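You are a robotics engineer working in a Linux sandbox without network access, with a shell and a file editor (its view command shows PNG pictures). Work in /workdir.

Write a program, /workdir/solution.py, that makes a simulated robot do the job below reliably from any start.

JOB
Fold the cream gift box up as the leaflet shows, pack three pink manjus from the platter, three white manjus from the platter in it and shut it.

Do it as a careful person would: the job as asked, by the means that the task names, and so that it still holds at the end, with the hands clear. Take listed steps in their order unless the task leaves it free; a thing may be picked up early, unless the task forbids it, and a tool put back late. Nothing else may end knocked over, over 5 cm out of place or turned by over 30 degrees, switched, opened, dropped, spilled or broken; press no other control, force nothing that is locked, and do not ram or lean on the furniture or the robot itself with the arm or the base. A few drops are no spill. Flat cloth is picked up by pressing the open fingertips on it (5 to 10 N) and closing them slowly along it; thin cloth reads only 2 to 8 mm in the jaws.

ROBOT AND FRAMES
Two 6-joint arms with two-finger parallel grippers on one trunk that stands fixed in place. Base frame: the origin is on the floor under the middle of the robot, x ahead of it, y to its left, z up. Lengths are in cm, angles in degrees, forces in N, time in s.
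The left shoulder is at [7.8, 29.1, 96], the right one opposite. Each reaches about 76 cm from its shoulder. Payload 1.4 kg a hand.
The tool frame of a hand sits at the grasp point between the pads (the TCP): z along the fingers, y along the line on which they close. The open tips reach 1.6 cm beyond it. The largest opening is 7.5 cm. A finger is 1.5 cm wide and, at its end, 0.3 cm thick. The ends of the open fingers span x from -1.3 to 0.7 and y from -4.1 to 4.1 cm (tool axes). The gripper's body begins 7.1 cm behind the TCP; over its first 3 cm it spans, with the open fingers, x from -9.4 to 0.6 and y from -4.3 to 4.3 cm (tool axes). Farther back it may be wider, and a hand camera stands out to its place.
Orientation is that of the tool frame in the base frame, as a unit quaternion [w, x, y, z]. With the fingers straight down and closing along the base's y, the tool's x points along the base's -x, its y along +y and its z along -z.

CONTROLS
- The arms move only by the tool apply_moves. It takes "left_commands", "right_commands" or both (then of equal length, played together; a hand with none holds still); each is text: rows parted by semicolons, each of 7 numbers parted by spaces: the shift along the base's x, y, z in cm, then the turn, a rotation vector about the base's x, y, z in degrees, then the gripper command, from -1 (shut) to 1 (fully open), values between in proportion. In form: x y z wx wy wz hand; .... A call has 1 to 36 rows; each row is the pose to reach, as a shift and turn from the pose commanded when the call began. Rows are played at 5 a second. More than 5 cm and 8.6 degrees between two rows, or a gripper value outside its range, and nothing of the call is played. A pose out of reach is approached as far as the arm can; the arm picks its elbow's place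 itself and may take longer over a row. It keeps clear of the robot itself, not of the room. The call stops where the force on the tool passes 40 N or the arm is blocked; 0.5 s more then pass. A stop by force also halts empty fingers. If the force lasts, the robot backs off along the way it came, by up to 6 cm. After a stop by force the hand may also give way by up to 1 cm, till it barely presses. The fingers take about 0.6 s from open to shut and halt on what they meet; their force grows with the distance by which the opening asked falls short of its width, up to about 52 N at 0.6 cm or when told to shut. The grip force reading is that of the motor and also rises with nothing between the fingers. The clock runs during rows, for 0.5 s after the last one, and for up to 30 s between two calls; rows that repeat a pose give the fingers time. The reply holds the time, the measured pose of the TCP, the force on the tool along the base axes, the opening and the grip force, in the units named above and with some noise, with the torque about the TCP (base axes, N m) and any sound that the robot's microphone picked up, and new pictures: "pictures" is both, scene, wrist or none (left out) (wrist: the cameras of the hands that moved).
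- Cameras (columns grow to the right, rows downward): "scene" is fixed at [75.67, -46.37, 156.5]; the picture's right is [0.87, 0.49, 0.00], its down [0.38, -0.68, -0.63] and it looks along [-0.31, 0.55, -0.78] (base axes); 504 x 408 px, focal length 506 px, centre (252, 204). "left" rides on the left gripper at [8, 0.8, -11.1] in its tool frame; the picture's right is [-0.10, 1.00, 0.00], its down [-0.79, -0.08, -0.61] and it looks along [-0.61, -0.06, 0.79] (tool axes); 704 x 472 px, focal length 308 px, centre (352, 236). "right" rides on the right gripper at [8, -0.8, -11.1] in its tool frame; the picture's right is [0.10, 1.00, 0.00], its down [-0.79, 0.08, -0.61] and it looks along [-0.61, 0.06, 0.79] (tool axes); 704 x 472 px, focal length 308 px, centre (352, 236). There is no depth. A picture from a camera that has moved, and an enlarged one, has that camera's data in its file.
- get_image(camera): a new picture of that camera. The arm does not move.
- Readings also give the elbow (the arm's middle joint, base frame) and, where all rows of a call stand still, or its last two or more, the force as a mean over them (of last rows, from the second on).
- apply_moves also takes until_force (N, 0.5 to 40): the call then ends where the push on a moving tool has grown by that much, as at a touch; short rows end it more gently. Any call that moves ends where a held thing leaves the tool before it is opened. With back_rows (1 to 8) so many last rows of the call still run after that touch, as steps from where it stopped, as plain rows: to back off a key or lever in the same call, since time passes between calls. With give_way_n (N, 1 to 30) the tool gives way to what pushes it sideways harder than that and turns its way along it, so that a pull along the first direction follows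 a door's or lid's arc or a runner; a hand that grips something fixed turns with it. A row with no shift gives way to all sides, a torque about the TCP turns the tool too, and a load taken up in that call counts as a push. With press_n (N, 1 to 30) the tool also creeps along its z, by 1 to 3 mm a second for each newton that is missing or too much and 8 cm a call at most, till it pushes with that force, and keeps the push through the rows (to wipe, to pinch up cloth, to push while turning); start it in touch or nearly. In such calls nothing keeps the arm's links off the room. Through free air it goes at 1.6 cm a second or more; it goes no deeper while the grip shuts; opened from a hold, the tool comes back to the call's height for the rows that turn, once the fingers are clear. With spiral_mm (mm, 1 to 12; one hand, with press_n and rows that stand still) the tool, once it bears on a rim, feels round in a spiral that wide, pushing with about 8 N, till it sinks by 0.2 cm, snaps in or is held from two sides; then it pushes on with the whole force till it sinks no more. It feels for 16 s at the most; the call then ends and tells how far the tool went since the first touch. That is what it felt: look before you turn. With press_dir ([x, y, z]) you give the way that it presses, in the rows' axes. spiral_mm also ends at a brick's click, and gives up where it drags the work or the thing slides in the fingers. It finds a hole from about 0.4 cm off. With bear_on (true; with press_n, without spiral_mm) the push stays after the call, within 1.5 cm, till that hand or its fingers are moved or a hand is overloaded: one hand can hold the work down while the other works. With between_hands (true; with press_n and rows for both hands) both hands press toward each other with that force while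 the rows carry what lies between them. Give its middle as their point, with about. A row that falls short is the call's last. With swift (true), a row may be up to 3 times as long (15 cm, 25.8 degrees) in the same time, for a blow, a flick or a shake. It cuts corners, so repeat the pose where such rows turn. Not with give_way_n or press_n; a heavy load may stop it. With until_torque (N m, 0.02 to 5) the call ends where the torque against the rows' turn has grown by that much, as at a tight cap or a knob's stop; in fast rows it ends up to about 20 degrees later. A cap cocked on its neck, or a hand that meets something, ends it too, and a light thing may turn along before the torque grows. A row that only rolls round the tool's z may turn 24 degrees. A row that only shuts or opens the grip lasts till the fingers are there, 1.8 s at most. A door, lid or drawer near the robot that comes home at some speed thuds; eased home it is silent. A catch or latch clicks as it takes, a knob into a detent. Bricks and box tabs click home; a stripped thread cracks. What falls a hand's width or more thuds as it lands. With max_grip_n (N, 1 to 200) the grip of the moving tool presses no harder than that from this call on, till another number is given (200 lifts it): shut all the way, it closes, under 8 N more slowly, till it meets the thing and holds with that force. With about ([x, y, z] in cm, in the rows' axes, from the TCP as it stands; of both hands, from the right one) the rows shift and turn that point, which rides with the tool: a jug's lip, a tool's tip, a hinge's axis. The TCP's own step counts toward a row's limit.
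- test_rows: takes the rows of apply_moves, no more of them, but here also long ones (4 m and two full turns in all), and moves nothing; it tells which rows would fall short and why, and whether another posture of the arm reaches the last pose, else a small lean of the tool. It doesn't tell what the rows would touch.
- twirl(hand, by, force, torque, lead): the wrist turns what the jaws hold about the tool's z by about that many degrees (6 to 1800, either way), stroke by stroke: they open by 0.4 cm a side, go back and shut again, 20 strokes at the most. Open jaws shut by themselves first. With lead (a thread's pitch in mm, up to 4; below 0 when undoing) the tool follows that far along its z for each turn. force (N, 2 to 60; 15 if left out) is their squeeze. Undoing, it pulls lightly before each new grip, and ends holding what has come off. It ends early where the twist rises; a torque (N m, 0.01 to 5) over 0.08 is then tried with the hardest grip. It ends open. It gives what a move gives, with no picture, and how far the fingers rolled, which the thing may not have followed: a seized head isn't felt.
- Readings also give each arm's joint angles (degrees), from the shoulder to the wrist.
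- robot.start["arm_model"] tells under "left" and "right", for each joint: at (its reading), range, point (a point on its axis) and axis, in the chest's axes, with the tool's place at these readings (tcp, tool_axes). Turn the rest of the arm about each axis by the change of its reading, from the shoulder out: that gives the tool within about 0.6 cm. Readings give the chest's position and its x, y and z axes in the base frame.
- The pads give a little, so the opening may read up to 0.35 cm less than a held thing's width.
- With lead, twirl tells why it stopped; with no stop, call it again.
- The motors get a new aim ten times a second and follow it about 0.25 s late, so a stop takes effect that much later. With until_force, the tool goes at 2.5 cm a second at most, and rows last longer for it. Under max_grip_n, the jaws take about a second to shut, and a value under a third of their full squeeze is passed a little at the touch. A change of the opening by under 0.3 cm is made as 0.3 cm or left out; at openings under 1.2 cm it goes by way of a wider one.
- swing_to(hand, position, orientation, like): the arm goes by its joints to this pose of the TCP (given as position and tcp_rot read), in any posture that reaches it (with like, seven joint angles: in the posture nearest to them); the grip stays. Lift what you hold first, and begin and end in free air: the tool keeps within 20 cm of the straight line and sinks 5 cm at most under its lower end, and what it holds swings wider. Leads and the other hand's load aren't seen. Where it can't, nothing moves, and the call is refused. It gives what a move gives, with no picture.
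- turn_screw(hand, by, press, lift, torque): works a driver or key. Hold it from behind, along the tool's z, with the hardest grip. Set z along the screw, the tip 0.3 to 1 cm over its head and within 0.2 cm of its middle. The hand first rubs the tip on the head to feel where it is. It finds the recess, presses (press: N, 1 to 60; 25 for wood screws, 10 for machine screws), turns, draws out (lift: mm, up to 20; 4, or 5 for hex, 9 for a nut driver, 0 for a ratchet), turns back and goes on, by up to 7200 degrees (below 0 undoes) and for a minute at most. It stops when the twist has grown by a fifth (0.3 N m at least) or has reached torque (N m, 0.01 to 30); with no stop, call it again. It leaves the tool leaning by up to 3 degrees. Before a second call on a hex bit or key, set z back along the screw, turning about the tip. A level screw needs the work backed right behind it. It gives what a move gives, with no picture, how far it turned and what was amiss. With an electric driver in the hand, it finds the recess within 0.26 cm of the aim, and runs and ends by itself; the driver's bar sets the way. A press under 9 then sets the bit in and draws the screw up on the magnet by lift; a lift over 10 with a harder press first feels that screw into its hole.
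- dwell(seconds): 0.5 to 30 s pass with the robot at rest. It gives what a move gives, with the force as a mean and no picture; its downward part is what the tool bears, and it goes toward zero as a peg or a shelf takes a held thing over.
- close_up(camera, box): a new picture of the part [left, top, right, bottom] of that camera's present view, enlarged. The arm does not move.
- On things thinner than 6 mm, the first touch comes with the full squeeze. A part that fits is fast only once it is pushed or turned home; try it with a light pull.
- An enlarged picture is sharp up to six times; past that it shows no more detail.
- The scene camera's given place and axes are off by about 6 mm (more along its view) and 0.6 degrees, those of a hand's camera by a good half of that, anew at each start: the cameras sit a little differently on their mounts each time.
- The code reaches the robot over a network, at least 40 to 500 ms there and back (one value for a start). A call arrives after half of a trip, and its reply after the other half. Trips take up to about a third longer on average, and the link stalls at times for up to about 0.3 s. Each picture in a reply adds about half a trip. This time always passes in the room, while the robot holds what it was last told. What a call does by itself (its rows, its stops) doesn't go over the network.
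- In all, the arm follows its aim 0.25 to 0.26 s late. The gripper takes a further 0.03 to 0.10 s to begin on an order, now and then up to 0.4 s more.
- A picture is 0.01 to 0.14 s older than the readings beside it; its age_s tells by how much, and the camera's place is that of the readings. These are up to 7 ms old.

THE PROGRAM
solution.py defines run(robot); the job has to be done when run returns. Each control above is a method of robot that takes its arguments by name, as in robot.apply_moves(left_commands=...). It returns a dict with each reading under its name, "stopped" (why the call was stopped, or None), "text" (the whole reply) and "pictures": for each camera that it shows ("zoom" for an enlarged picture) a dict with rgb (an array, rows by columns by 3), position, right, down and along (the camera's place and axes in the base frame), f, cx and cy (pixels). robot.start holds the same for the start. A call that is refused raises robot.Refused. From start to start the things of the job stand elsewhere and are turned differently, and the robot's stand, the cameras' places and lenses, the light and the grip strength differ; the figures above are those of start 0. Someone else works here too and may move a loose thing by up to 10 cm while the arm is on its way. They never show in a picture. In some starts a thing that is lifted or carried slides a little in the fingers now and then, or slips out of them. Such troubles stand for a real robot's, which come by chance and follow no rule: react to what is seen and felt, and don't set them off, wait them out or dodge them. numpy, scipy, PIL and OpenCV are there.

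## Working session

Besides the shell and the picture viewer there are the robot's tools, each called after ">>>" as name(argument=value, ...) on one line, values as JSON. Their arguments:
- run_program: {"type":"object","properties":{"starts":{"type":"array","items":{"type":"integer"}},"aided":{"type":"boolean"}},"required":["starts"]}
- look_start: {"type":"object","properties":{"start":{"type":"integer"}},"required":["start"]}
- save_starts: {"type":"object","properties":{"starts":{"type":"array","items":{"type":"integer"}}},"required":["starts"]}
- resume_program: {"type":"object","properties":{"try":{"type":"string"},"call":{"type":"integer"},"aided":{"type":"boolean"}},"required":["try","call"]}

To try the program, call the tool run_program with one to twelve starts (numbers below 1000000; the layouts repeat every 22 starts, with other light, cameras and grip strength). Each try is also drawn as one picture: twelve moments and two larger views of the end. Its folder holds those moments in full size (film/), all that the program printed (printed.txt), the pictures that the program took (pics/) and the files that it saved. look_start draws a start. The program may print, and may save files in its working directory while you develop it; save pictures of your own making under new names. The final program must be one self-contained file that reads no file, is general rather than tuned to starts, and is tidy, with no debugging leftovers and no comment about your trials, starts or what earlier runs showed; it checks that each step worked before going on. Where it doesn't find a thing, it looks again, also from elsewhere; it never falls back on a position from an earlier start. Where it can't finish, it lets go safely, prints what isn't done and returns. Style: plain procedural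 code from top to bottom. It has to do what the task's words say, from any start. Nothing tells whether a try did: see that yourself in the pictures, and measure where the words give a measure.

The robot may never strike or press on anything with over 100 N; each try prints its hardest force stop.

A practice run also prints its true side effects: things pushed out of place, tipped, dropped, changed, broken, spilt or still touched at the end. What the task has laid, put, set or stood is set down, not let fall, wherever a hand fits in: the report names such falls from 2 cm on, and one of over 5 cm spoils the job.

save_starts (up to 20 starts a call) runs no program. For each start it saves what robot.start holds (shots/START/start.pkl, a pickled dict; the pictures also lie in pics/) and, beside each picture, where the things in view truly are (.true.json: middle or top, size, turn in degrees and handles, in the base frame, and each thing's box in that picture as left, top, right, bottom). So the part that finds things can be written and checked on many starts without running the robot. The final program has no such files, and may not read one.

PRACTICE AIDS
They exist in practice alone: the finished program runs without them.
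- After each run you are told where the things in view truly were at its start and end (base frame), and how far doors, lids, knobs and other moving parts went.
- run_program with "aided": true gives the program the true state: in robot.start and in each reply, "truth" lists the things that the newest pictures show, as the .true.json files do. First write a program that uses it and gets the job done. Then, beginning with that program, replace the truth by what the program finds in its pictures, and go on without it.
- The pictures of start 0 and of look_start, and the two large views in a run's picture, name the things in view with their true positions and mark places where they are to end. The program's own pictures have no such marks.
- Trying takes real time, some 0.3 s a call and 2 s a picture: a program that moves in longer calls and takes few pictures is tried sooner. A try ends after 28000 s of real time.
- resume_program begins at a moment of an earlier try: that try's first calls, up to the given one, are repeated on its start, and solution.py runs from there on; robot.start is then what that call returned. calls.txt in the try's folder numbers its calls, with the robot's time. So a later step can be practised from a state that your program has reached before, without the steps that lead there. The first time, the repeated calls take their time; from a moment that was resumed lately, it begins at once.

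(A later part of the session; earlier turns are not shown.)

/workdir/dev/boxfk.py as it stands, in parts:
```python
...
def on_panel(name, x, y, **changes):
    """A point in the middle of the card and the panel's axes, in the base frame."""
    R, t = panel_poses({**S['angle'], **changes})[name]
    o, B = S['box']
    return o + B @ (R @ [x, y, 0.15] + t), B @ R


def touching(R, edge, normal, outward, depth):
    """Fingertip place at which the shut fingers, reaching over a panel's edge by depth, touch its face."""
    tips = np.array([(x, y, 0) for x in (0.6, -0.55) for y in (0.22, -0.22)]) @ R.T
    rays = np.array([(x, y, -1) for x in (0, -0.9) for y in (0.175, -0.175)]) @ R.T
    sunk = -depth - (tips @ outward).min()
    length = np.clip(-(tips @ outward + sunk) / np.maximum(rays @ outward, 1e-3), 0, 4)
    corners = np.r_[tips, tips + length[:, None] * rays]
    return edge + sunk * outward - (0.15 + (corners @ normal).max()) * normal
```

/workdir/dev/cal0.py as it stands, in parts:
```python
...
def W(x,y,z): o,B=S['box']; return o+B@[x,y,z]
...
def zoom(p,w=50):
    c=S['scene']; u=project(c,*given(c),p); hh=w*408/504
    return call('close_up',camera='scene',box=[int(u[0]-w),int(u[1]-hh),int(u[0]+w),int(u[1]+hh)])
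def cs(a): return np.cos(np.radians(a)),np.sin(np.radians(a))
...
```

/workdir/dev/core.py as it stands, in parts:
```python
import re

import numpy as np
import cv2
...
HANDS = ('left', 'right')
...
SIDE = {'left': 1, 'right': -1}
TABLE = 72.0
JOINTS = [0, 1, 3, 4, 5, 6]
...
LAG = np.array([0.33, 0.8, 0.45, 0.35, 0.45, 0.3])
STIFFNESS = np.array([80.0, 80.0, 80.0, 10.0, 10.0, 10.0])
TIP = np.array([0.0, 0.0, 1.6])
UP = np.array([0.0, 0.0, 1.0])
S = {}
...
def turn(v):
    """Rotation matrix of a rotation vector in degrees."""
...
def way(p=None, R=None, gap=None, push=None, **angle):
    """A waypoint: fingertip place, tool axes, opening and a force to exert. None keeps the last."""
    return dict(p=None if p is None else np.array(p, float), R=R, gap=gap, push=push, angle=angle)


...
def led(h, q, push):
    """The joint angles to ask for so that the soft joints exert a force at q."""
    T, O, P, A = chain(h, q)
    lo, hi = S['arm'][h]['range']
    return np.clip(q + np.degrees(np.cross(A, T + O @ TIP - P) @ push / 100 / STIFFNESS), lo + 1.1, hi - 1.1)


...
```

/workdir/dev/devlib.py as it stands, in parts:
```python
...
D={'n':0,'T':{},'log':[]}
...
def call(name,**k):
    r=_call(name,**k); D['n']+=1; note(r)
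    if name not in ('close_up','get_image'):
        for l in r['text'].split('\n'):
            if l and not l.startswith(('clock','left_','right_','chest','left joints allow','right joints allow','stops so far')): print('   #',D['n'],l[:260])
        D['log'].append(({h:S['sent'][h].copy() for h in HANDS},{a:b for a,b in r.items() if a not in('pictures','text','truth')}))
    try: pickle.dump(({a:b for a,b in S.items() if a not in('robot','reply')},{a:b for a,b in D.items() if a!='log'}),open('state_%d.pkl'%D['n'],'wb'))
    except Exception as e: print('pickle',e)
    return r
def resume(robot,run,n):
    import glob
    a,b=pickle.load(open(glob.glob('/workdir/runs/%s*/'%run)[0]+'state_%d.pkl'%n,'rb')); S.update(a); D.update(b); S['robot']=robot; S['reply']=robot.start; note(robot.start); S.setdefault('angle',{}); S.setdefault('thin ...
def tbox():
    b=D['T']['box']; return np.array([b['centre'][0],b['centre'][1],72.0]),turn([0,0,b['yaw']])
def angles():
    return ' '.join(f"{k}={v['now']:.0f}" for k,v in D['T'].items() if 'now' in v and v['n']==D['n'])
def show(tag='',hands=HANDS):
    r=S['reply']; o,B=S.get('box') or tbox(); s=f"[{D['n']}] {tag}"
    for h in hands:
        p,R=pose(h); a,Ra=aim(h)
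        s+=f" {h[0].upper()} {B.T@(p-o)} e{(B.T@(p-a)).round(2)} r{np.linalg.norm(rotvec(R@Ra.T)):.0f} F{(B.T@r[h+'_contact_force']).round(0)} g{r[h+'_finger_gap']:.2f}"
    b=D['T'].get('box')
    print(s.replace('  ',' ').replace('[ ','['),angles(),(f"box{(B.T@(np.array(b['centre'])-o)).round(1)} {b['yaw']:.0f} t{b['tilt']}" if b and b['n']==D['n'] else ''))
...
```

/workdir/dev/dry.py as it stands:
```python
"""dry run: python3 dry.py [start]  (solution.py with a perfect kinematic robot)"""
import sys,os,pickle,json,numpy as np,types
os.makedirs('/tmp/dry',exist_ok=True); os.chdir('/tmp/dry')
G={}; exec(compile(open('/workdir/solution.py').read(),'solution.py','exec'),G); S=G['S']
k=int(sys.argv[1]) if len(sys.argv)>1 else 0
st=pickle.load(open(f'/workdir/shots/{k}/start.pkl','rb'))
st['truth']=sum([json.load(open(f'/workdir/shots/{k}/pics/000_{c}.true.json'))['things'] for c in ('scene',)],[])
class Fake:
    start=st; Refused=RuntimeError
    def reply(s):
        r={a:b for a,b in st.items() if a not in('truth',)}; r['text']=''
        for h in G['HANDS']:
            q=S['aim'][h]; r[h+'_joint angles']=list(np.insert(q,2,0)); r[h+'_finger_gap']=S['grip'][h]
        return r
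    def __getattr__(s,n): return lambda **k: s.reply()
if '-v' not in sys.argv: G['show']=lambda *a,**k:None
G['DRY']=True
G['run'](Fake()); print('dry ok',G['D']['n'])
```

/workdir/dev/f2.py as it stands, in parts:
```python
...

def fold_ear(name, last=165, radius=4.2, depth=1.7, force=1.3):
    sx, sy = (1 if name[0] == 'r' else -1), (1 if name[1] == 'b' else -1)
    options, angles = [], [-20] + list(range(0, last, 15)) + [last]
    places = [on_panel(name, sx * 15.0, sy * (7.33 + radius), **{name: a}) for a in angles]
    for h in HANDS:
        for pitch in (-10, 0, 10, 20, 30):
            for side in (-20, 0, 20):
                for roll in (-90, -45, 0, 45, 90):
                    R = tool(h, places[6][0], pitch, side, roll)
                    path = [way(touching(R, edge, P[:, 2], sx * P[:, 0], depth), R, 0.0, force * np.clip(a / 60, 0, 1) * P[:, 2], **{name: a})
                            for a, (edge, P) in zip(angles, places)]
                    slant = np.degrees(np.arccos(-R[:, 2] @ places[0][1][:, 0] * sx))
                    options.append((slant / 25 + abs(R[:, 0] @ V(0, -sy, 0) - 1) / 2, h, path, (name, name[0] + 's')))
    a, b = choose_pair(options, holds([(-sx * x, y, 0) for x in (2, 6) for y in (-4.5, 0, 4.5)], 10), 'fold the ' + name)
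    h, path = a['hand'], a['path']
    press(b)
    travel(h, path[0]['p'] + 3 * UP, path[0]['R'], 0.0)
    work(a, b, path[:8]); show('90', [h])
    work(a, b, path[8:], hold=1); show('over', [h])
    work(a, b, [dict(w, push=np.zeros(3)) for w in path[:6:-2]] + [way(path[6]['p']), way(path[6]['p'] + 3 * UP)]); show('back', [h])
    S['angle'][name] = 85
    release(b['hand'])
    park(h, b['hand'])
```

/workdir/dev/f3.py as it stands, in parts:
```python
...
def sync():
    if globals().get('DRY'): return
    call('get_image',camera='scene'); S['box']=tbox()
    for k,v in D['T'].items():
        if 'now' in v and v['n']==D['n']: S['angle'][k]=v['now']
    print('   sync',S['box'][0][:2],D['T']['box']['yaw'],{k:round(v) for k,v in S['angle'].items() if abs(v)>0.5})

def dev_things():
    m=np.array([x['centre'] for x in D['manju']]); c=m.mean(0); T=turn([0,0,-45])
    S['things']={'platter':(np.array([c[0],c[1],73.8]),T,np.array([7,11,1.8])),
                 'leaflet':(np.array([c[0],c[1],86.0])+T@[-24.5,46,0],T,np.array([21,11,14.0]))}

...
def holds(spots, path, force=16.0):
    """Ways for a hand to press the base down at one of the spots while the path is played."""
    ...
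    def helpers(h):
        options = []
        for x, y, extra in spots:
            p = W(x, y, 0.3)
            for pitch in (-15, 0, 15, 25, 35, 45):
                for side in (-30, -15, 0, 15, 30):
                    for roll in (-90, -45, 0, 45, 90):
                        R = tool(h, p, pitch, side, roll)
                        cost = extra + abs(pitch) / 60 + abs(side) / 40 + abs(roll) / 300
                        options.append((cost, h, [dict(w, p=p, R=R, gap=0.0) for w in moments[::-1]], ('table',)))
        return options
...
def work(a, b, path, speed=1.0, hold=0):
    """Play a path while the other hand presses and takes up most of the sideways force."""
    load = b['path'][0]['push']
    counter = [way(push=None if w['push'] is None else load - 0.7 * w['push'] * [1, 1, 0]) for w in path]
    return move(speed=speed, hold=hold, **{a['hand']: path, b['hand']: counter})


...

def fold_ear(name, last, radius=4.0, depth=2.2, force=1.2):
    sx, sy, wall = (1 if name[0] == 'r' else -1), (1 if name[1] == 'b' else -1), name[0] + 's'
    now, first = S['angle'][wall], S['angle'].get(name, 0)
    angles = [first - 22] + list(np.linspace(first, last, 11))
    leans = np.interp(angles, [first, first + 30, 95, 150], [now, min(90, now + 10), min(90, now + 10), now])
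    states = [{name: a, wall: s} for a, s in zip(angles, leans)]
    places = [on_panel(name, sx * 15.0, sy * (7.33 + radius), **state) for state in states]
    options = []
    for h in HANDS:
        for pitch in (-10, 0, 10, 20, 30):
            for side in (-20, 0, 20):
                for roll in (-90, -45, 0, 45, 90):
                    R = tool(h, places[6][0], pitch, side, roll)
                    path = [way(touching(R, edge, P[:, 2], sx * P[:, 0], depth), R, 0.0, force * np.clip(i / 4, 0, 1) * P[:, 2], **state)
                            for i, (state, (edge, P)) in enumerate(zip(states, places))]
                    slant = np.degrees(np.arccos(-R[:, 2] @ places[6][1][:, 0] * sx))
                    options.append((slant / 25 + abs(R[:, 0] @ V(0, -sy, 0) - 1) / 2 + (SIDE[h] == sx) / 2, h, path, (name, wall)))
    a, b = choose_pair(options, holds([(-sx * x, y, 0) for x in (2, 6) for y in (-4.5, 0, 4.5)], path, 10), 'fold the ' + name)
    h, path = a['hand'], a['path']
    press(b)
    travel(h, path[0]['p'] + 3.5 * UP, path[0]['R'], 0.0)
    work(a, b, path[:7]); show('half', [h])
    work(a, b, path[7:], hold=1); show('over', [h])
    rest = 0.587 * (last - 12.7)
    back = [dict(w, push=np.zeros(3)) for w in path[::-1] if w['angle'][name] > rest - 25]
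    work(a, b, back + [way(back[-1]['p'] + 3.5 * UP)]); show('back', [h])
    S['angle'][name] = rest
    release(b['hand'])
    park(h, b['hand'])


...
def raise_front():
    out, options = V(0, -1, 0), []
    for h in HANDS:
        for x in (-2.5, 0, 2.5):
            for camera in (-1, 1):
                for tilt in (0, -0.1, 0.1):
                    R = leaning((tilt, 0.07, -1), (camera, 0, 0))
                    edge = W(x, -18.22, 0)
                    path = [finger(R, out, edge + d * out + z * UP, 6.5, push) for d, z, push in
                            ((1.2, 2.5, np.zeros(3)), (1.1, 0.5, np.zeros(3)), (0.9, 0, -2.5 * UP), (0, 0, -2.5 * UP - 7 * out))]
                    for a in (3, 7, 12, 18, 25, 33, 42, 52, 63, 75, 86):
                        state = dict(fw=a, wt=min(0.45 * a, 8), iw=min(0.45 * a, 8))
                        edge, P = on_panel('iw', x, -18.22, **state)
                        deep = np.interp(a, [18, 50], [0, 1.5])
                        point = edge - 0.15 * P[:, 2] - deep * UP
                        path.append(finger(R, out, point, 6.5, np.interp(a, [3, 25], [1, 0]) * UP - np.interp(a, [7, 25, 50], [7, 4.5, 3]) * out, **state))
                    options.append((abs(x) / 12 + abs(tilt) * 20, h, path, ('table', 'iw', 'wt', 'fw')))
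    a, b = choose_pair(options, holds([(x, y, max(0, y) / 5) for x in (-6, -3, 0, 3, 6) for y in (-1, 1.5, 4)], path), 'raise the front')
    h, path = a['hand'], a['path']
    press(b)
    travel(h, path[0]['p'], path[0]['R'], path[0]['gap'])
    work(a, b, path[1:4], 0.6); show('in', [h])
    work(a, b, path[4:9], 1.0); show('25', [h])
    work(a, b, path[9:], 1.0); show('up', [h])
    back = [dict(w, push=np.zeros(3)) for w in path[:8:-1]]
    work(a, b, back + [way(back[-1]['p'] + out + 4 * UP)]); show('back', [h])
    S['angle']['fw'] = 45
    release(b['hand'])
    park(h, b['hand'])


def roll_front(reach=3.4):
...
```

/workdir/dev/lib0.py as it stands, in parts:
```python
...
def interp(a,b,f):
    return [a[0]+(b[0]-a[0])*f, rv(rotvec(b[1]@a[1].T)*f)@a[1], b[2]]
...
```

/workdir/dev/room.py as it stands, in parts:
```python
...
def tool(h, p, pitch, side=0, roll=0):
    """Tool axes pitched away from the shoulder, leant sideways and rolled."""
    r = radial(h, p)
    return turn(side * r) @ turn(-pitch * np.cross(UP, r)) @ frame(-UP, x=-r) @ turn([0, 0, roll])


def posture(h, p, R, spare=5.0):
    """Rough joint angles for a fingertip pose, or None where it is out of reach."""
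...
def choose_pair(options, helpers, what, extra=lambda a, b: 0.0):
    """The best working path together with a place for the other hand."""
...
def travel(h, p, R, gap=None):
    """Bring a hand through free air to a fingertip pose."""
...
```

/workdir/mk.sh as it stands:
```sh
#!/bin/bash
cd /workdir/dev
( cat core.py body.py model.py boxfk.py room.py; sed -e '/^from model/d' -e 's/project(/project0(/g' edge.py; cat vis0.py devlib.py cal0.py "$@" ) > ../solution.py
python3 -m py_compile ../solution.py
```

View /workdir/view/a.png

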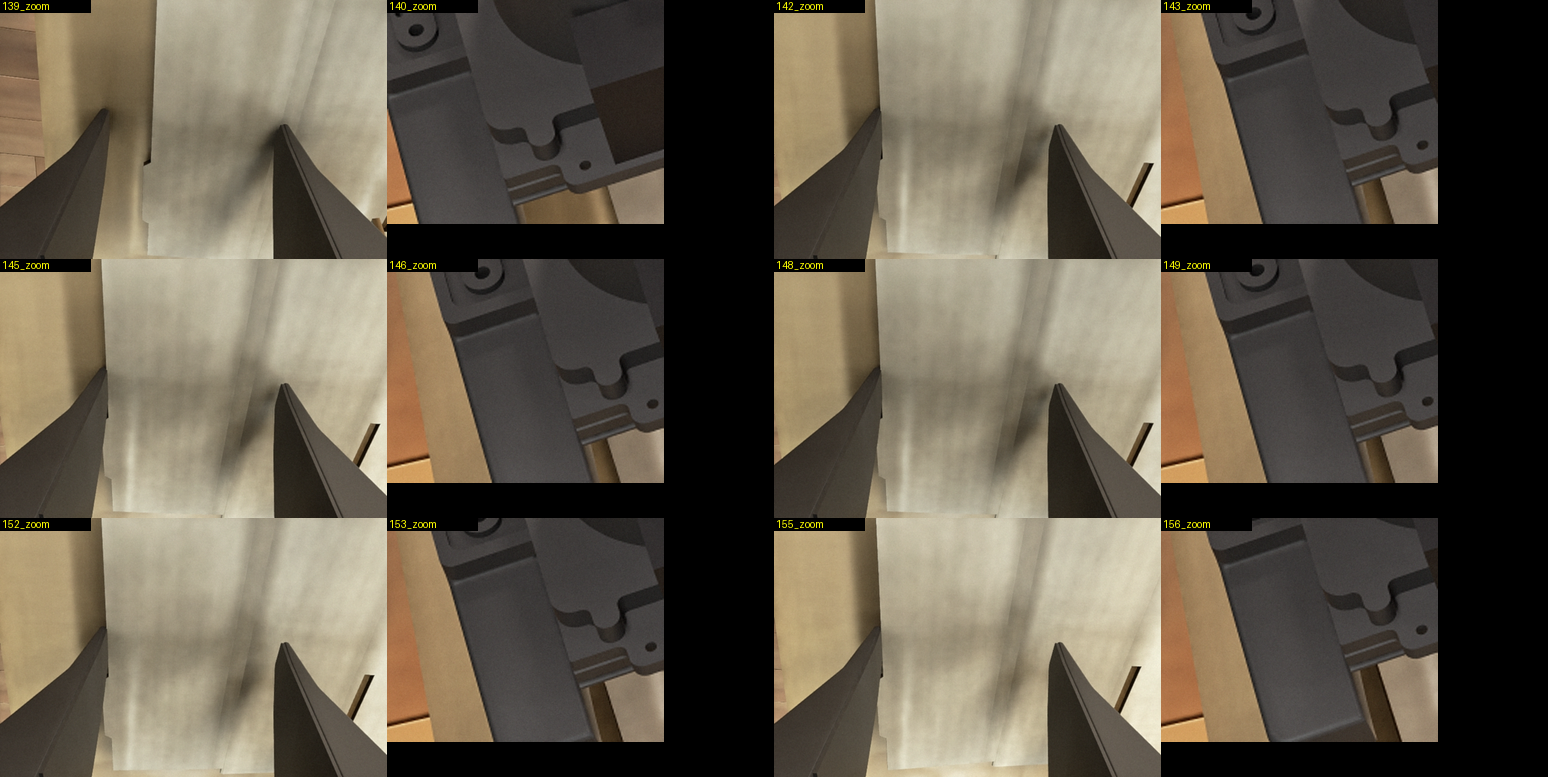

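```bash
cd /workdir/dev; python3 - <<'E'
s=open('core.py').read()
s=s.replace("    return np.clip(q + np.degrees(np.cross(A, T + O @ TIP - P) @ push / 100 / STIFFNESS), lo + 1.1, hi - 1.1)",
"    torque = np.cross(A, T + O @ TIP - P) @ push / 100\n    return np.clip(q + torque * (GIVE + S['cal'][h][6:12]), lo + 1.1, hi - 1.1)")
s=s.replace("STIFFNESS = np.array([80.0, 80.0, 80.0, 10.0, 10.0, 10.0])","GIVE = np.degrees(1 / np.array([80.0, 80.0, 80.0, 10.0, 10.0, 10.0]))")
open('core.py','w').write(s)
s=open('boxfk.py').read()
s=s.replace('''touch its face."""''','''touch its face; and where they do."""''')
s=s.replace("    return edge + sunk * outward - (0.15 + (corners @ normal).max()) * normal","    first = corners[np.argmax(corners @ normal)]\n    p = edge + sunk * outward - (0.15 + first @ normal) * normal\n    return p, p + first")
open('boxfk.py','w').write(s)
s=open('f3.py').read()
s=s.replace("def fold_ear(name, last, radius=4.0, depth=2.2, force=1.2):","def fold_ear(name, last, radius=4.6, depth=2.9, force=1.0):")
s=s.replace("[now, min(90, now + 10), min(90, now + 10), now]","[now, min(90, now + 8), min(90, now + 8), now]")
a=s.index("        for pitch in (-10, 0, 10, 20, 30):\n            for side in (-20, 0, 20):"); b=s.index("    a, b = choose_pair(options, holds([(-sx * x, y, 0) for x in (2, 6)")
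s=s[:a]+'''        for pitch in (-20, -10, 0, 10, 20, 30):
            for side in (-24, -12, 0, 12, 24):
                for roll in range(-100, 101, 25):
                    R, path, heights = tool(h, places[6][0], pitch, side, roll), [], []
                    for i, (state, (edge, P)) in enumerate(zip(states, places)):
                        p, contact = touching(R, edge, P[:, 2], sx * P[:, 0], depth)
                        path.append(way(p, R, 0.0, force * np.clip(i / 4, 0, 1) * P[:, 2], **state))
                        heights.append((depth + sx * P[:, 0] @ (contact - edge)) * abs(cs(state[name])[0]))
                    slant = np.degrees(np.arccos(-R[:, 2] @ places[6][1][:, 0] * sx))
                    cost = slant / 40 + max(heights[1:6]) / 1.5 + max(heights[6:]) / 4 + (SIDE[h] == sx) / 4
                    options.append((cost, h, path, (name, wall)))
'''+s[b:]
s=s.replace("(0.9, 0, -2.5 * UP), (0, 0, -2.5 * UP - 7 * out))]","(0.9, 0, -2.5 * UP), (0, 0, -4 * UP - 10 * out), (0, 0, -10 * out))]")
s=s.replace("for a in (3, 7, 12, 18, 25, 33, 42, 52, 63, 75, 86):","for a in (0.7, 1.4, 2.2, 3, 5, 8, 12, 18, 25, 33, 42, 52, 63, 75, 86):")
s=s.replace("np.interp(a, [3, 25], [1, 0]) * UP - np.interp(a, [7, 25, 50], [7, 4.5, 3]) * out","np.interp(a, [0, 3, 25], [0, 1, 0]) * UP - np.interp(a, [3, 12, 25, 50], [10, 6.5, 4.5, 3]) * out")
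s=s.replace("""    work(a, b, path[1:4], 0.6); show('in', [h])
    work(a, b, path[4:9], 1.0); show('25', [h])
    work(a, b, path[9:], 1.0); show('up', [h])
    back = [dict(w, push=np.zeros(3)) for w in path[:8:-1]]""","""    work(a, b, path[1:4], 0.6); show('in', [h])
    work(a, b, path[4:10], 0.4); show('5', [h])
    work(a, b, path[10:14], 0.8); show('25', [h])
    work(a, b, path[14:], 1.0); show('up', [h])
    back = [dict(w, push=np.zeros(3)) for w in path[:13:-1]]""")
open('f3.py','w').write(s)
s=open('devlib.py').read()
s=s.replace("""if 'now' in v and v['n']==D['n'])""","""if 'now' in v and v['n']==D['n'] and abs(v['now']-D.setdefault('shown',{}).get(k,0))>0.9 and not D['shown'].update({k:v['now']}))""")
open('devlib.py','w').write(s)
s=open('f3.py').read()
s=s.replace("""    call('get_image',camera='scene'); S['box']=tbox()
    for k,v in D['T'].items():
        if 'now' in v and v['n']==D['n']: S['angle'][k]=v['now']
""","""    n=D['n']; call('get_image',camera='scene'); S['box']=tbox()
    for x,y in ((12,0),(12,-10),(12,10),(-12,0),(0,-10),(0,22)): zoom(W(x,y,2),12)
    for k,v in D['T'].items():
        if 'now' in v and v['n']>n: S['angle'][k]=v['now']
""")
open('f3.py','w').write(s)
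E
cat > e9.py <<'E'
def run(robot):
    resume(robot,'030',59); dev_things(); sync()
    for e,l in (('rbe',160),('lbe',160),('rfe',150),('lfe',150)):
        fold_ear(e,l); sync()
    raise_front(); sync()
    roll_front(); sync()
E
sed -i "s/^def resume(robot,run,n):/def resume(robot,run,n):\n    D['shown']={}/" devlib.py
sed -i "s/^G\['DRY'\]=True/G['DRY']=True; G['zoom']=G['wzoom']=lambda *a,**k:None/" dry.py
cd ..; ./mk.sh f3.py e9.py; cd dev; time python3 dry.py 0
```

```text
 > fold the rbe l c2.7 table1.1 p[15. 11. 1.] z[ 0.2 -0.1 -1. ] x[-0.3 -1.  0.1] r c0.2 ls3.4 p[-6. -4. 0.] z[-0.1 0.3 -1. ] x[ 0.2 -0.9 -0.3] apart 1.5
 > fold the lbe l c1.4 llw1.1 p[-13. 11.  1.] z[ 0.5 0.1 -0.8] x[ 0.3 -0.9 0.1] r c0.0 rs2.5 p[ 6. -5. 0.] z[ 0. 0. -1.] x[ 0. -1. 0.] apart 6.7Traceback (most recent call last):
  File "/workdir/dev/dry.py", line 18, in <module>
    G['run'](Fake()); print('dry ok',G['D']['n'])
    ~~~~~~~~^^^^^^^^
  File "solution.py", line 913, in run
    fold_ear(e,l); sync()
    ~~~~~~~~^^^^^
  File "solution.py", line 827, in fold_ear
    press(b)
    ~~~~~^^^
  File "solution.py", line 703, in press
    travel(h, w['p'] - 2.5 * w['R'][:, 2], w['R'], 0.0)
    ~~~~~~^^^^^^^^^^^^^^^^^^^^^^^^^^^^^^^^^^^^^^^^^^^^^
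  File "solution.py", line 465, in travel
    raise Trouble('the %s hand cannot reach %s' % (h, np.round(p, 1)))
Trouble: the right hand cannot reach [39.5  5.7 74.8]

real	0m8.575s
user	0m8.562s
sys	0m0.095s
```

```bash
cd /workdir/dev; python3 - <<'E'
s=open('f3.py').read()
s=s.replace("options.append((cost, h, [dict(w, p=p, R=R, gap=0.0) for w in moments[::-1]], ('table',)))","path = [dict(w, p=p, R=R, gap=0.0) for w in moments[::-1]] + [way(p - 2.5 * R[:, 2], R, 0.0)]\n                        options.append((cost, h, path, ('table',)))")
s=s.replace("options.append((cost, h, path, (name, wall)))","options.append((cost, h, [dict(path[0], p=path[0]['p'] + 3.5 * UP)] + path, (name, wall)))")
s=s.replace("""    travel(h, path[0]['p'] + 3.5 * UP, path[0]['R'], 0.0)
    work(a, b, path[:7]); show('half', [h])
    work(a, b, path[7:], hold=1); show('over', [h])""","""    travel(h, path[0]['p'], path[0]['R'], 0.0)
    work(a, b, path[1:8]); show('half', [h])
    work(a, b, path[8:], hold=1); show('over', [h])""")
s=s.replace("for w in path[::-1] if w['angle'][name] > rest - 25]","for w in path[:0:-1] if w['angle'][name] > rest - 25]")
open('f3.py','w').write(s)
E
cd ..; ./mk.sh f3.py e9.py; cd dev; time python3 dry.py 0
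```

```text
 > fold the rbe l c2.4 table0.7 p[17. 9. 5.] z[ 0.3 -0.3 -0.9] x[ 0.5 -0.7 0.4] r c0.2 robot6.4 p[-2. -5. 0.] z[-0.  0.3 -1. ] x[ 0.2 -1. -0.3] apart 0.8
 > fold the lbe l c1.4 llw1.1 p[-13. 11.  5.] z[ 0.5 0.1 -0.8] x[ 0.3 -0.9 0.1] r c0.1 rs2.4 p[ 2. -4. 0.] z[ 0. 0. -1.] x[-0.6 -0.8 0. ] apart 5.0
 > fold the rfe r c1.1 table1.3 p[ 13. -11.  5.] z[-0.2 0.2 -1. ] x[-1.  0.2 0.2] l c0.0 rbe3.0 p[-6. 0. 0.] z[ 0. 0. -1.] x[-0.9 -0.3 0. ] apart 1.2
 > fold the lfe l c2.4 robot-0.1 p[-14. -11.  5.] z[ 0. -0.4 -0.9] x[-0.2 -0.9 0.4] r c0.4 rfe0.3 p[ 6. -5. 0.] z[-0.  0.3 -1. ] x[-0.7 -0.7 -0.2] apart -0.2
 > raise the front r c0.2 rfe2.1 p[ 3. -16.  3.] z[ 0.  0.1 -1. ] x[-1. -0. -0.] l c0.8 lbe1.3 p[-3. 2. 0.] z[ 0.1 -0.2 -1. ] x[-0.4 -0.9 0.2] apart 1.4
 > roll the front r c0.0 base1.0 p[ 0. -17.  5.] z[ 0. 0. -1.] x[-1. -0. 0.] l c0.4 lbe0.7 p[-6. 1. 0.] z[ 0.1 -0.2 -1. ] x[-0.9 -0.4 0. ] apart 1.5
dry ok 124
real	0m57.592s
user	0m51.102s
sys	0m6.632s
```

```bash
cd /workdir/dev; python3 - <<'E'
s=open('f3.py').read()
s=s.replace("holds([(-sx * x, y, 0) for x in (2, 6) for y in (-4.5, 0, 4.5)], path, 10)","holds([(-sx * x, -sy * y, max(0, y - 5) / 15) for x in (0, 5.5) for y in (-4.5, 0, 4.5, 10.5)], path, 10)")
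open('f3.py','w').write(s)
E
sed -i "s/(('rbe',160),('lbe',160),('rfe',150),('lfe',150))/(('lfe',150),('rfe',150),('lbe',160),('rbe',160))/" e9.py
cd ..; ./mk.sh f3.py e9.py; cd dev; time python3 dry.py 0
```

```text
 > fold the lfe l c2.1 ls0.3 p[-14. -11.  5.] z[-0.1 -0.4 -0.9] x[-0.2 -0.9 0.4] r c0.7 rs0.6 p[ 6. -4. 0.] z[-0.  0.6 -0.8] x[-0.7 -0.6 -0.4] apart 0.6
 > fold the rfe r c1.1 table1.3 p[ 13. -11.  5.] z[-0.2 0.2 -1. ] x[-1.  0.2 0.2] l c0.0 ls5.1 p[-6. 4. 0.] z[ 0. 0. -1.] x[-0.9 -0.4 0. ] apart 5.9
 > fold the lbe l c1.4 llw1.1 p[-13. 11.  5.] z[ 0.5 0.1 -0.8] x[ 0.3 -0.9 0.1] r c0.1 rfe3.2 p[ 0. -4. 0.] z[ 0. 0. -1.] x[-0.6 -0.8 0. ] apart 3.9
 > fold the rbe l c2.4 table0.7 p[17. 9. 5.] z[ 0.3 -0.3 -0.9] x[ 0.5 -0.7 0.4] r c0.2 rfe2.6 p[ 0. -4. 0.] z[-0.  0.3 -1. ] x[ 0.1 -1. -0.3] apart 1.6
 > raise the front r c0.2 rfe2.1 p[ 3. -16.  3.] z[ 0.  0.1 -1. ] x[-1. -0. -0.] l c0.8 lbe1.3 p[-3. 2. 0.] z[ 0.1 -0.2 -1. ] x[-0.4 -0.9 0.2] apart 1.4
 > roll the front r c0.0 base1.0 p[ 0. -17.  5.] z[ 0. 0. -1.] x[-1. -0. 0.] l c0.4 lbe0.7 p[-6. 1. 0.] z[ 0.1 -0.2 -1. ] x[-0.9 -0.4 0. ] apart 1.5
dry ok 124
real	0m49.518s
user	0m46.646s
sys	0m2.740s
```

>>> resume_program(try="030_start0", call=59, aided=true)

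```text
start 0: the program ran to its end; ended at 454 s after 119 calls; force stops 0; side effects: none; picture: runs/032_start0/film.png
truly, at the start (base frame, cm): cream gift box middle [40.8, 15.8, 72.1], turned -46.0 degrees; pink manju middle [63.1, 0.9, 74.2], turned -45.0 degrees; cream gift box inside top [40.9, 16.0, 72.3], turned -46.0 degrees; pink manju middle [57.6, -4.6, 74.2], turned -45.0 degrees; pink manju middle [52.1, -10.1, 74.2], turned -45.0 degrees; white manju middle [57.8, -15.8, 74.2], turned -45.0 degrees; white manju middle [63.3, -10.2, 74.2], turned -45.0 degrees; white manju middle [68.8, -4.7, 74.2], turned -45.0 degrees; cream gift box left front ear middle [24.6, 17.9, 72.1], turned to -0.0 degrees (shut 90.0, open 0.0); cream gift box front wall middle [33.4, 8.8, 72.1], turned to -0.0 degrees (shut 90.0, open 0.0); cream gift box wall top middle [31.3, 6.8, 72.1], turned to -0.0 degrees (shut 90.0, open 0.0); cream gift box left side middle [32.0, 25.0, 72.1], turned to 0.0 degrees (shut 90.0, open 0.0); cream gift box inner wall middle [29.3, 4.8, 72.1], turned to -0.0 degrees (shut 90.0, open 0.0); cream gift box right front ear middle [42.2, -0.4, 72.1], turned to -0.0 degrees (shut 90.0, open 0.0); cream gift box left back ear middle [39.3, 32.1, 72.1], turned to 0.0 degrees (shut 90.0, open 0.0); cream gift box back wall middle [48.2, 22.9, 72.1], turned to -0.0 degrees (shut 90.0, open 0.0)
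truly, at the end (base frame, cm): cream gift box middle [39.1, 12.9, 72.2], turned -45.0 degrees; pink manju middle [63.1, 0.9, 74.2], turned -45.0 degrees; cream gift box inside top [39.2, 13.0, 72.3], turned -45.0 degrees; pink manju middle [57.6, -4.6, 74.2], turned -45.0 degrees; pink manju middle [52.1, -10.1, 74.2], turned -45.0 degrees; white manju middle [57.8, -15.8, 74.2], turned -45.0 degrees; white manju middle [63.3, -10.2, 74.2], turned -45.0 degrees; white manju middle [68.8, -4.7, 74.2], turned -45.0 degrees; cream gift box left lid wing middle [45.1, 35.4, 72.2], turned to 0.0 degrees (shut 90.0, open 0.0); cream gift box left back ear middle [38.5, 24.3, 75.6], turned to 82.4 degrees (shut 90.0, open 0.0); cream gift box left side middle [31.2, 20.7, 74.5], turned to 68.6 degrees (shut 90.0, open 0.0); cream gift box lid middle [53.2, 27.0, 72.2], turned to -0.0 degrees (shut 90.0, open 0.0); cream gift box right front ear middle [39.3, 0.5, 75.6], turned to 64.6 degrees (shut 90.0, open 0.0); cream gift box back wall middle [46.3, 20.1, 72.2], turned to 0.0 degrees (shut 90.0, open 0.0); cream gift box left front ear middle [24.0, 13.4, 74.5], turned to 0.1 degrees (shut 90.0, open 0.0); cream gift box inner wall middle [27.8, 1.6, 72.2], turned to -0.7 degrees (shut 90.0, open 0.0)
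truly, parts that move: cream gift box left front ear turns from 90 (shut) to 0 (open) degrees: -0 at the start, -6.1 to 11.4 on the way, 0.1 at the end; cream gift box front wall turns from 90 (shut) to 0 (open) degrees: -0 at the start, -1.2 to 2 on the way, 1 at the end; cream gift box wall top turns from 90 (shut) to 0 (open) degrees: -0 at the start, -1 to 7.3 on the way, -1 at the end; cream gift box left side turns from 90 (shut) to 0 (open) degrees: 0 at the start, 0 to 137.7 on the way, 68.6 at the end; cream gift box inner wall turns from 90 (shut) to 0 (open) degrees: -0 at the start, -0.7 to 6.7 on the way, -0.7 at the end; cream gift box right front ear turns from 90 (shut) to 0 (open) degrees: -0 at the start, -6.2 to 124.2 on the way, 64.6 at the end; cream gift box left back ear turns from 90 (shut) to 0 (open) degrees: 0 at the start, -6.1 to 157.4 on the way, 82.4 at the end; cream gift box back wall turns from 90 (shut) to 0 (open) degrees: -0 at the start, -0.2 to 0.3 on the way, 0 at the end
3 0.17] r1 F[-1. -1. 2.] g0.00 rs=65 rbe=155 box[0.  0.  0.1] -45 t0
[120] back L [6.23 9.83 5.93] e[-0.19 -0.2 -0.08] r1 F[-1. -1. -1.] g0.00 rbe=82 box[0.  0.  0.1] -45 t0
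   sync [39.1 12.9] -45.0 {'ls': 69, 'rfe': 65, 'lbe': 82, 'rs': 80, 'rbe': 86}
 > raise the front r c0.2 rfe1.0 p[ 3. -16.  3.] z[ 0.  0.1 -1. ] x[-1. -0. -0.] l c0.8 lbe1.3 p[-3. 1. 0.] z[ 0.1 -0.2 -1. ] x[-0.4 -0.9 0.2] apart 1.5
[134] in R [2.38 -14.36  0.24] e[-0.12 0.62 0.02] r1 F[1. -9. 5.] g6.60  box[0.  0.  0.1] -45 t0
[135] 5 R [2.42 -14.17  2. ] e[-0.08 0.74 0.45] r2 F[2. -11. -1.] g6.60 fw=2 wt=7 iw=7 box[0.  0.  0.1] -45 t0
[136] 25 R [2.38 -9.06 7.54] e[-0.12 4.26 1.94] r10 F[-0. -3. -0.] g6.51 fw=1 wt=-1 iw=-1 box[0.  0.  0.1] -45 t0
[137] up R [2.49 -1.54 10.06] e[-0.01 2.33 0.7 ] r6 F[-0. -6. -1.] g6.51  box[0.  0.  0.1] -45 t0
[138] back R [2.44 -13.4  10.57] e[-0.06 0.06 0.15] r1 F[-0. 3. -0.] g6.51  box[0.  0.  0.1] -45 t0
   sync [39.1 12.9] -45.0 {'ls': 69, 'rfe': 65, 'lbe': 82, 'iw': -1, 'rs': 80, 'rbe': 86, 'fw': 45}
 > roll the front r c0.0 base1.0 p[ 0. -17.  5.] z[ 0. 0. -1.] x[-1. -0. 0.] l c0.6 lbe1.2 p[-6. 2. 0.] z[ 0.3 -0.1 -0.9] x[-0.9 -0.4 -0.2] apart 2.1
[152] 92 R [0.03 -5.48 9.36] e[0.03 2.16 0.16] r5 F[-0. -5. 1.] g1.89  box[0.  0.  0.1] -45 t0
[153] (94, 17) R [0.28 -4.12 8.25] e[0.28 2.83 -0.41] r6 F[1. -3. -1.] g3.28  box[0.  0.  0.1] -45 t0
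[155] (94, 27) R [0.29 -4.24 6.56] e[0.29 2.23 -1.2 ] r5 F[1. -5. 0.] g4.25  box[0.  0.  0.1] -45 t0
[156] (93, 37) R [0.35 -5.72 4.89] e[0.35 0.52 -1.79] r1 F[-1. 3. 0.] g4.53  box[0.  0.  0.1] -45 t0
[158] (92, 46) R [0.72 -7.4  3.06] e[0.72 -1.31 -2.56] r4 F[-1. -3. 1.] g5.15  box[0.  0.  0.1] -45 t0
[159] (90, 55) R [0.48 -7.49 2.2 ] e[0.48 -1.46 -2.42] r4 F[1. -1. 0.] g4.33  box[0.  0.  0.1] -45 t0
[161] (90, 64) R [0.59 -7.37 1.52] e[0.59 -1.34 -2.06] r3 F[0. 0. 2.] g3.54  box[0.  0.  0.1] -45 t0
[162] (90, 73) R [0.6 -7.41 0.89] e[0.6 -1.03 -1.83] r2 F[0. 2. 1.] g2.86  box[0.  0.  0.1] -45 t0
[164] (90, 82) R [0.25 -7.46 1.09] e[0.25 -0.61 -1.03] r2 F[1. 3. -1.] g1.87  box[0.  0.  0.1] -45 t0
[165] (90, 90) R [-0.02 -7.33 1.75] e[-0.02 -0.03 -0.1 ] r0 F[-0. 3. -0.] g0.97  box[0.  0.  0.1] -45 t0
[167] squeeze R [-0.22 -7.47 1.72] e[-0.22 -0.16 -0.13] r0 F[0. 1. -1.] g0.00  box[0.  0.  0.1] -45 t0
[168] off R [-0.11 -7.48 7.81] e[-0.11 -0.17 -0.04] r0 F[1. 0. -1.] g2.99  box[0.  0.  0.1] -45 t0
   sync [39.1 12.9] -45.0 {'ls': 69, 'rfe': 65, 'lbe': 82, 'iw': -1, 'rs': 90, 'rbe': 86, 'fw': 90, 'wt': 90}
```

```bash
cd /workdir; head -22 runs/032_start0/printed.txt | cut -c1-170
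```

```text
   sync [38.6 13. ] -44.0 {'ls': 68, 'lfe': -1, 'rfe': -1, 'lbe': -1, 'rs': 80}
 > fold the lfe l c3.1 table0.7 p[-14. -11.  5.] z[ 0.2 -0.4 -0.9] x[ 0.2 -0.9 0.4] r c0.2 rs3.2 p[ 6. -4. 0.] z[-0.  0.3 -1. ] x[ 0. -1. -0.3] apart 0.7
[70] half L [-8.62 -13.47  2.6 ] e[-0.87 0.19 -0.4 ] r3 F[-4. 1. 3.] g0.00 lfe=11 ls=99 rs=73 box[0.  0.  0.2] -44 t0
[71] over L [-8.87 -7.55 4.14] e[-3.37 -2.12 -0.24] r8 F[-4. -4. 1.] g0.00 fw=-1 ls=104 box[0.4 0.3 0.2] -46 t0
[72] back L [-8.96 -13.52  6.11] e[0.16 0.15 -0.04] r2 F[0. -0. -2.] g0.00 lfe=0 fw=-0 ls=73 box[0.5 0.2 0.1] -45 t0
   sync [39.1 12.8] -45.0 {'ls': 73, 'rfe': -1, 'lbe': -1, 'rs': 80}
 > fold the rfe r c1.1 table1.3 p[ 13. -11.  5.] z[-0.2 0.2 -1. ] x[-1.  0.2 0.2] l c0.0 rs2.0 p[-0. 4. 0.] z[ 0. 0. -1.] x[-0.9 -0.4 0. ] apart 3.5
[86] half R [6.11 -8.71 2.48] e[0.16 0.42 0.09] r1 F[1. -0. -0.] g0.00 rfe=76 lbe=-1 rs=76 box[0.  0.  0.1] -45 t0
[87] over R [6.03 -6.16 2.61] e[0.32 -1.34 -0.37] r3 F[-1. -5. 1.] g0.00 rfe=124 box[0.  0.  0.1] -45 t0
[88] back R [6.51 -10.28  5.86] e[-0.1 -0.02 -0.01] r0 F[0. 0. -2.] g0.00 rfe=65 rs=73 box[0.  0.  0.1] -45 t0
   sync [39.1 12.9] -45.0 {'ls': 73, 'rfe': 65, 'lbe': -1, 'rs': 80}
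 > fold the lbe l c1.4 llw1.1 p[-13. 11.  5.] z[ 0.5 0.1 -0.8] x[ 0.4 -0.9 0.1] r c0.1 rs4.1 p[ 0. -4. 0.] z[ 0. 0. -1.] x[-0.6 -0.8 0. ] apart 3.8
[102] half L [-6.35 9.07 2.69] e[-0.16 -0.15 -0.16] r1 F[0. 2. -3.] g0.00 ls=82 lbe=85 box[0.  0.  0.1] -45 t0
[103] over L [-7.81 3.54 3.26] e[-0.18 -0.07 0.22] r1 F[-1. 1. 0.] g0.00 ls=71 lbe=157 box[0.  0.  0.1] -45 t0
[104] back L [-6.52 10.06 6.5 ] e[0.22 -0.02 0.24] r1 F[-0. 0. -2.] g0.00 ls=69 lbe=82 box[0.  0.  0.1] -45 t0
   sync [39.1 12.9] -45.0 {'ls': 69, 'rfe': 65, 'lbe': 82, 'rs': 80}
 > fold the rbe l c2.4 table0.7 p[17. 9. 5.] z[ 0.3 -0.3 -0.9] x[ 0.5 -0.7 0.4] r c0.2 rfe3.8 p[ 0. -4. 0.] z[-0.  0.3 -1. ] x[ 0.1 -1. -0.3] apart 0.8
[118] half L [6.18 8.32 2.66] e[0.36 -0.48 0.13] r1 F[2. 2. -2.] g0.00 rs=84 rbe=87 box[0.  0.  0.1] -45 t0
[119] over L [8.72 3.37 2.95] e[0.34 0.13 0.17] r1 F[-1. -1. 2.] g0.00 rs=65 rbe=155 box[0.  0.  0.1] -45 t0
[120] back L [6.23 9.83 5.93] e[-0.19 -0.2 -0.08] r1 F[-1. -1. -1.] g0.00 rbe=82 box[0.  0.  0.1] -45 t0
   sync [39.1 12.9] -45.0 {'ls': 69, 'rfe': 65, 'lbe': 82, 'rs': 80, 'rbe': 86}
 > raise the front r c0.2 rfe1.0 p[ 3. -16.  3.] z[ 0.  0.1 -1. ] x[-1. -0. -0.] l c0.8 lbe1.3 p[-3. 1. 0.] z[ 0.1 -0.2 -1. ] x[-0.4 -0.9 0.2] apart 1.5
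```

```bash
cd /workdir/dev; python3 - <<'E'
s=open('f3.py').read()
a=s.index("        for pitch in (-20, -10, 0, 10, 20, 30):"); b=s.index("    a, b = choose_pair(options, holds([(-sx * x, -sy * y")
s=s[:a]+'''        for pitch, side, roll, follow in product(range(-20, 31, 10), range(-24, 25, 12), range(-100, 101, 25), (0, 0.5, 1)):
            rolls = roll - sx * sy * follow * (np.clip(angles, first, 999) - (first + last) / 2)
            R, path, levers = tool(h, places[6][0], pitch, side), [], []
            if np.abs(rolls).max() > 115 or any(posture(h, places[i][0], R @ turn([0, 0, rolls[i]])) is None for i in (0, 6)):
                continue
            for i, (state, (edge, P)) in enumerate(zip(states, places)):
                Ri = R @ turn([0, 0, rolls[i]])
                p, contact = touching(Ri, edge, P[:, 2], sx * P[:, 0], depth)
                path.append(way(p, Ri, 0.0, force * np.clip(i / 4, 0, 1) * P[:, 2], **state))
                offset = P.T @ (contact - edge)
                levers.append((4.85 + sx * offset[0]) / max(0.3, radius + sy * offset[1]))
            slant = np.degrees(np.arccos(-R[:, 2] @ places[6][1][:, 0] * sx))
            cost = slant / 40 + 2.5 * max(levers[1:5]) + max(levers[5:]) + follow / 4 + (SIDE[h] == sx) / 4
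            options.append((cost, h, [dict(path[0], p=path[0]['p'] + 3.5 * UP)] + path, (name, wall)))
'''+s[b:]
s=s.replace("force=1.0):","force=1.3):")
open('f3.py','w').write(s)
s=open('core.py').read()
s=s.replace("import re\n","import re\nfrom itertools import product\n",1)
open('core.py','w').write(s)
s=open('devlib.py').read()
s=s.replace("    try: pickle.dump(","    D['meas']={h:np.array(S['reply'][h+'_joint angles'])[JOINTS] for h in HANDS}; D['name']=name\n    try: pickle.dump(")
open('devlib.py','w').write(s)
s=open('f3.py').read()
s=s.replace("for x,y in ((12,0),(12,-10),(12,10),(-12,0),(0,-10),(0,22)): zoom(W(x,y,2),12)","for k,x,y in (('rs',13,0),('rfe',13,-11),('rbe',13,11),('ls',-13,0),('lfe',-13,-11),('lbe',-13,11),('fw',0,-11),('iw',0,-16),('wt',0,-13),('bw',0,10),('l',0,20),('lf',0,29),('rlw',12,20),('llw',-12,20)):\n        if D['T'].get(k,{}).get('n',0)<=n: zoom(on_panel(k,x,y)[0],12)")
open('f3.py','w').write(s)
E
cat > e9.py <<'E'
def run(robot):
    resume(robot,'030',59); dev_things(); sync()
    for e,l in (('lfe',155),('rfe',155),('lbe',160),('rbe',160)):
        fold_ear(e,l); sync()
    raise_front(); sync()
    if S['angle']['fw']>20: roll_front(); sync()
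E
cd ..; ./mk.sh f3.py e9.py; cd dev; time python3 dry.py 0
```

```text
Traceback (most recent call last):
  File "/workdir/dev/dry.py", line 18, in <module>
    G['run'](Fake()); print('dry ok',G['D']['n'])
    ~~~~~~~~^^^^^^^^
  File "solution.py", line 920, in run
    fold_ear(e,l); sync()
    ~~~~~~~~^^^^^
  File "solution.py", line 832, in fold_ear
    a, b = choose_pair(options, holds([(-sx * x, -sy * y, max(0, y - 5) / 15) for x in (0, 5.5) for y in (-4.5, 0, 4.5, 10.5)], path, 10), 'fold the ' + name)
                                ~~~~~^^^^^^^^^^^^^^^^^^^^^^^^^^^^^^^^^^^^^^^^^^^^^^^^^^^^^^^^^^^^^^^^^^^^^^^^^^^^^^^^^^^^^^^^^^^^^^^^^^^^
  File "solution.py", line 686, in holds
    strongest = max((w['push'] * [1, 1, 0] for w in path if w['push'] is not None), key=np.linalg.norm)
ValueError: max() iterable argument is empty

real	0m1.620s
user	0m1.466s
sys	0m0.138s
```

```bash
cd /workdir/dev; sed -i 's/for y in (-4.5, 0, 4.5, 10.5)\], path, 10)/for y in (-4.5, 0, 4.5, 10.5)], options[0][2], 10)/' f3.py; cd ..; ./mk.sh f3.py e9.py; cd dev; time python3 dry.py 0
```

```text
 > fold the lfe l c3.9 table0.4 p[-16. -10.  4.] z[ 0. -0.4 -0.9] x[-0.6 0.7 -0.3] r c0.9 rfe0.4 p[ 6. -4. 0.] z[-0.  0.7 -0.7] x[-0.7 -0.5 -0.5] apart 0.3
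 > fold the rfe r c3.0 table0.9 p[ 17. -10.  5.] z[ 0.2 0.3 -0.9] x[ 1. -0.2 0.1] l c0.0 ls5.1 p[-6. 4. 0.] z[ 0. 0. -1.] x[-0.9 -0.4 0. ] apart 1.3
 > fold the lbe l c2.6 table0.5 p[-15. 10.  4.] z[ 0.1 -0.2 -1. ] x[-0. -1.  0.2] r c0.1 rs0.6 p[ 6. -4. 0.] z[ 0. 0. -1.] x[-0.7 -0.7 0. ] apart 0.4
 > fold the rbe l c3.5 table1.3 p[15. 11. 5.] z[ 0.2 -0.4 -0.9] x[-0.1 0.9 -0.4] r c0.6 lfe1.5 p[ 0. -4. 0.] z[-0.1 0.4 -0.9] x[ 0.8 -0.5 -0.3] apart 2.7
 > raise the front r c0.2 rfe2.3 p[ 3. -16.  3.] z[ 0.  0.1 -1. ] x[-1. -0. -0.] l c0.8 lbe1.3 p[-3. 2. 0.] z[ 0.1 -0.2 -1. ] x[-0.4 -0.9 0.2] apart 1.4
 > roll the front r c0.0 base1.0 p[ 0. -17.  5.] z[ 0. 0. -1.] x[-1. -0. 0.] l c0.4 lbe0.7 p[-6. 1. 0.] z[ 0.1 -0.2 -1. ] x[-0.9 -0.4 0. ] apart 1.5
dry ok 124
real	1m10.723s
user	1m2.241s
sys	0m8.457s
```

```bash
cd /workdir/dev; python3 - <<'E'
s=open('f3.py').read()
s=s.replace("def fold_ear(name, last, radius=4.6, depth=2.9, force=1.3):","def fold_ear(name, last, depth=2.7, force=1.3):")
s=s.replace("    places = [on_panel(name, sx * 15.0, sy * (7.33 + radius), **state) for state in states]","    radii = np.interp(angles, [30, 90], [4.9, 4.3])\n    places = [on_panel(name, sx * 15.0, sy * (7.33 + r), **state) for r, state in zip(radii, states)]")
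s=s.replace("max(0.3, radius + sy * offset[1]))","max(0.3, radii[i] + sy * offset[1]))")
s=s.replace("                path.append(way(p, Ri, 0.0, force","                p[2] = max(p[2], TABLE + 1.1)\n                path.append(way(p, Ri, 0.0, force")
s=s.replace("cost = slant / 40 + 2.5 * max(levers[1:5]) + max(levers[5:]) + follow / 4","cost = slant / 40 + 2.5 * max(levers[1:5]) + 0.7 * max(levers[5:]) + follow / 4")
s=s.replace("[dict(path[0], p=path[0]['p'] + 3.5 * UP)] + path, (name, wall)))","[dict(path[0], p=path[0]['p'] + 3.5 * UP)] + path, (name, wall, 'table')))")
open('f3.py','w').write(s)
E
cd ..; ./mk.sh f3.py e9.py; cd dev; time python3 dry.py 0
```

```text
Traceback (most recent call last):
  File "/workdir/dev/dry.py", line 18, in <module>
    G['run'](Fake()); print('dry ok',G['D']['n'])
    ~~~~~~~~^^^^^^^^
  File "solution.py", line 922, in run
    fold_ear(e,l); sync()
    ~~~~~~~~^^^^^
  File "solution.py", line 834, in fold_ear
    a, b = choose_pair(options, holds([(-sx * x, -sy * y, max(0, y - 5) / 15) for x in (0, 5.5) for y in (-4.5, 0, 4.5, 10.5)], options[0][2], 10), 'fold the ' + name)
           ~~~~~~~~~~~^^^^^^^^^^^^^^^^^^^^^^^^^^^^^^^^^^^^^^^^^^^^^^^^^^^^^^^^^^^^^^^^^^^^^^^^^^^^^^^^^^^^^^^^^^^^^^^^^^^^^^^^^^^^^^^^^^^^^^^^^^^^^^^^^^^^^^^^^^^^^^^^^
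  File "solution.py", line 435, in choose_pair
    raise Trouble('no room to ' + what)
Trouble: no room to fold the lfe

real	0m31.473s
user	0m21.372s
sys	0m10.264s
```

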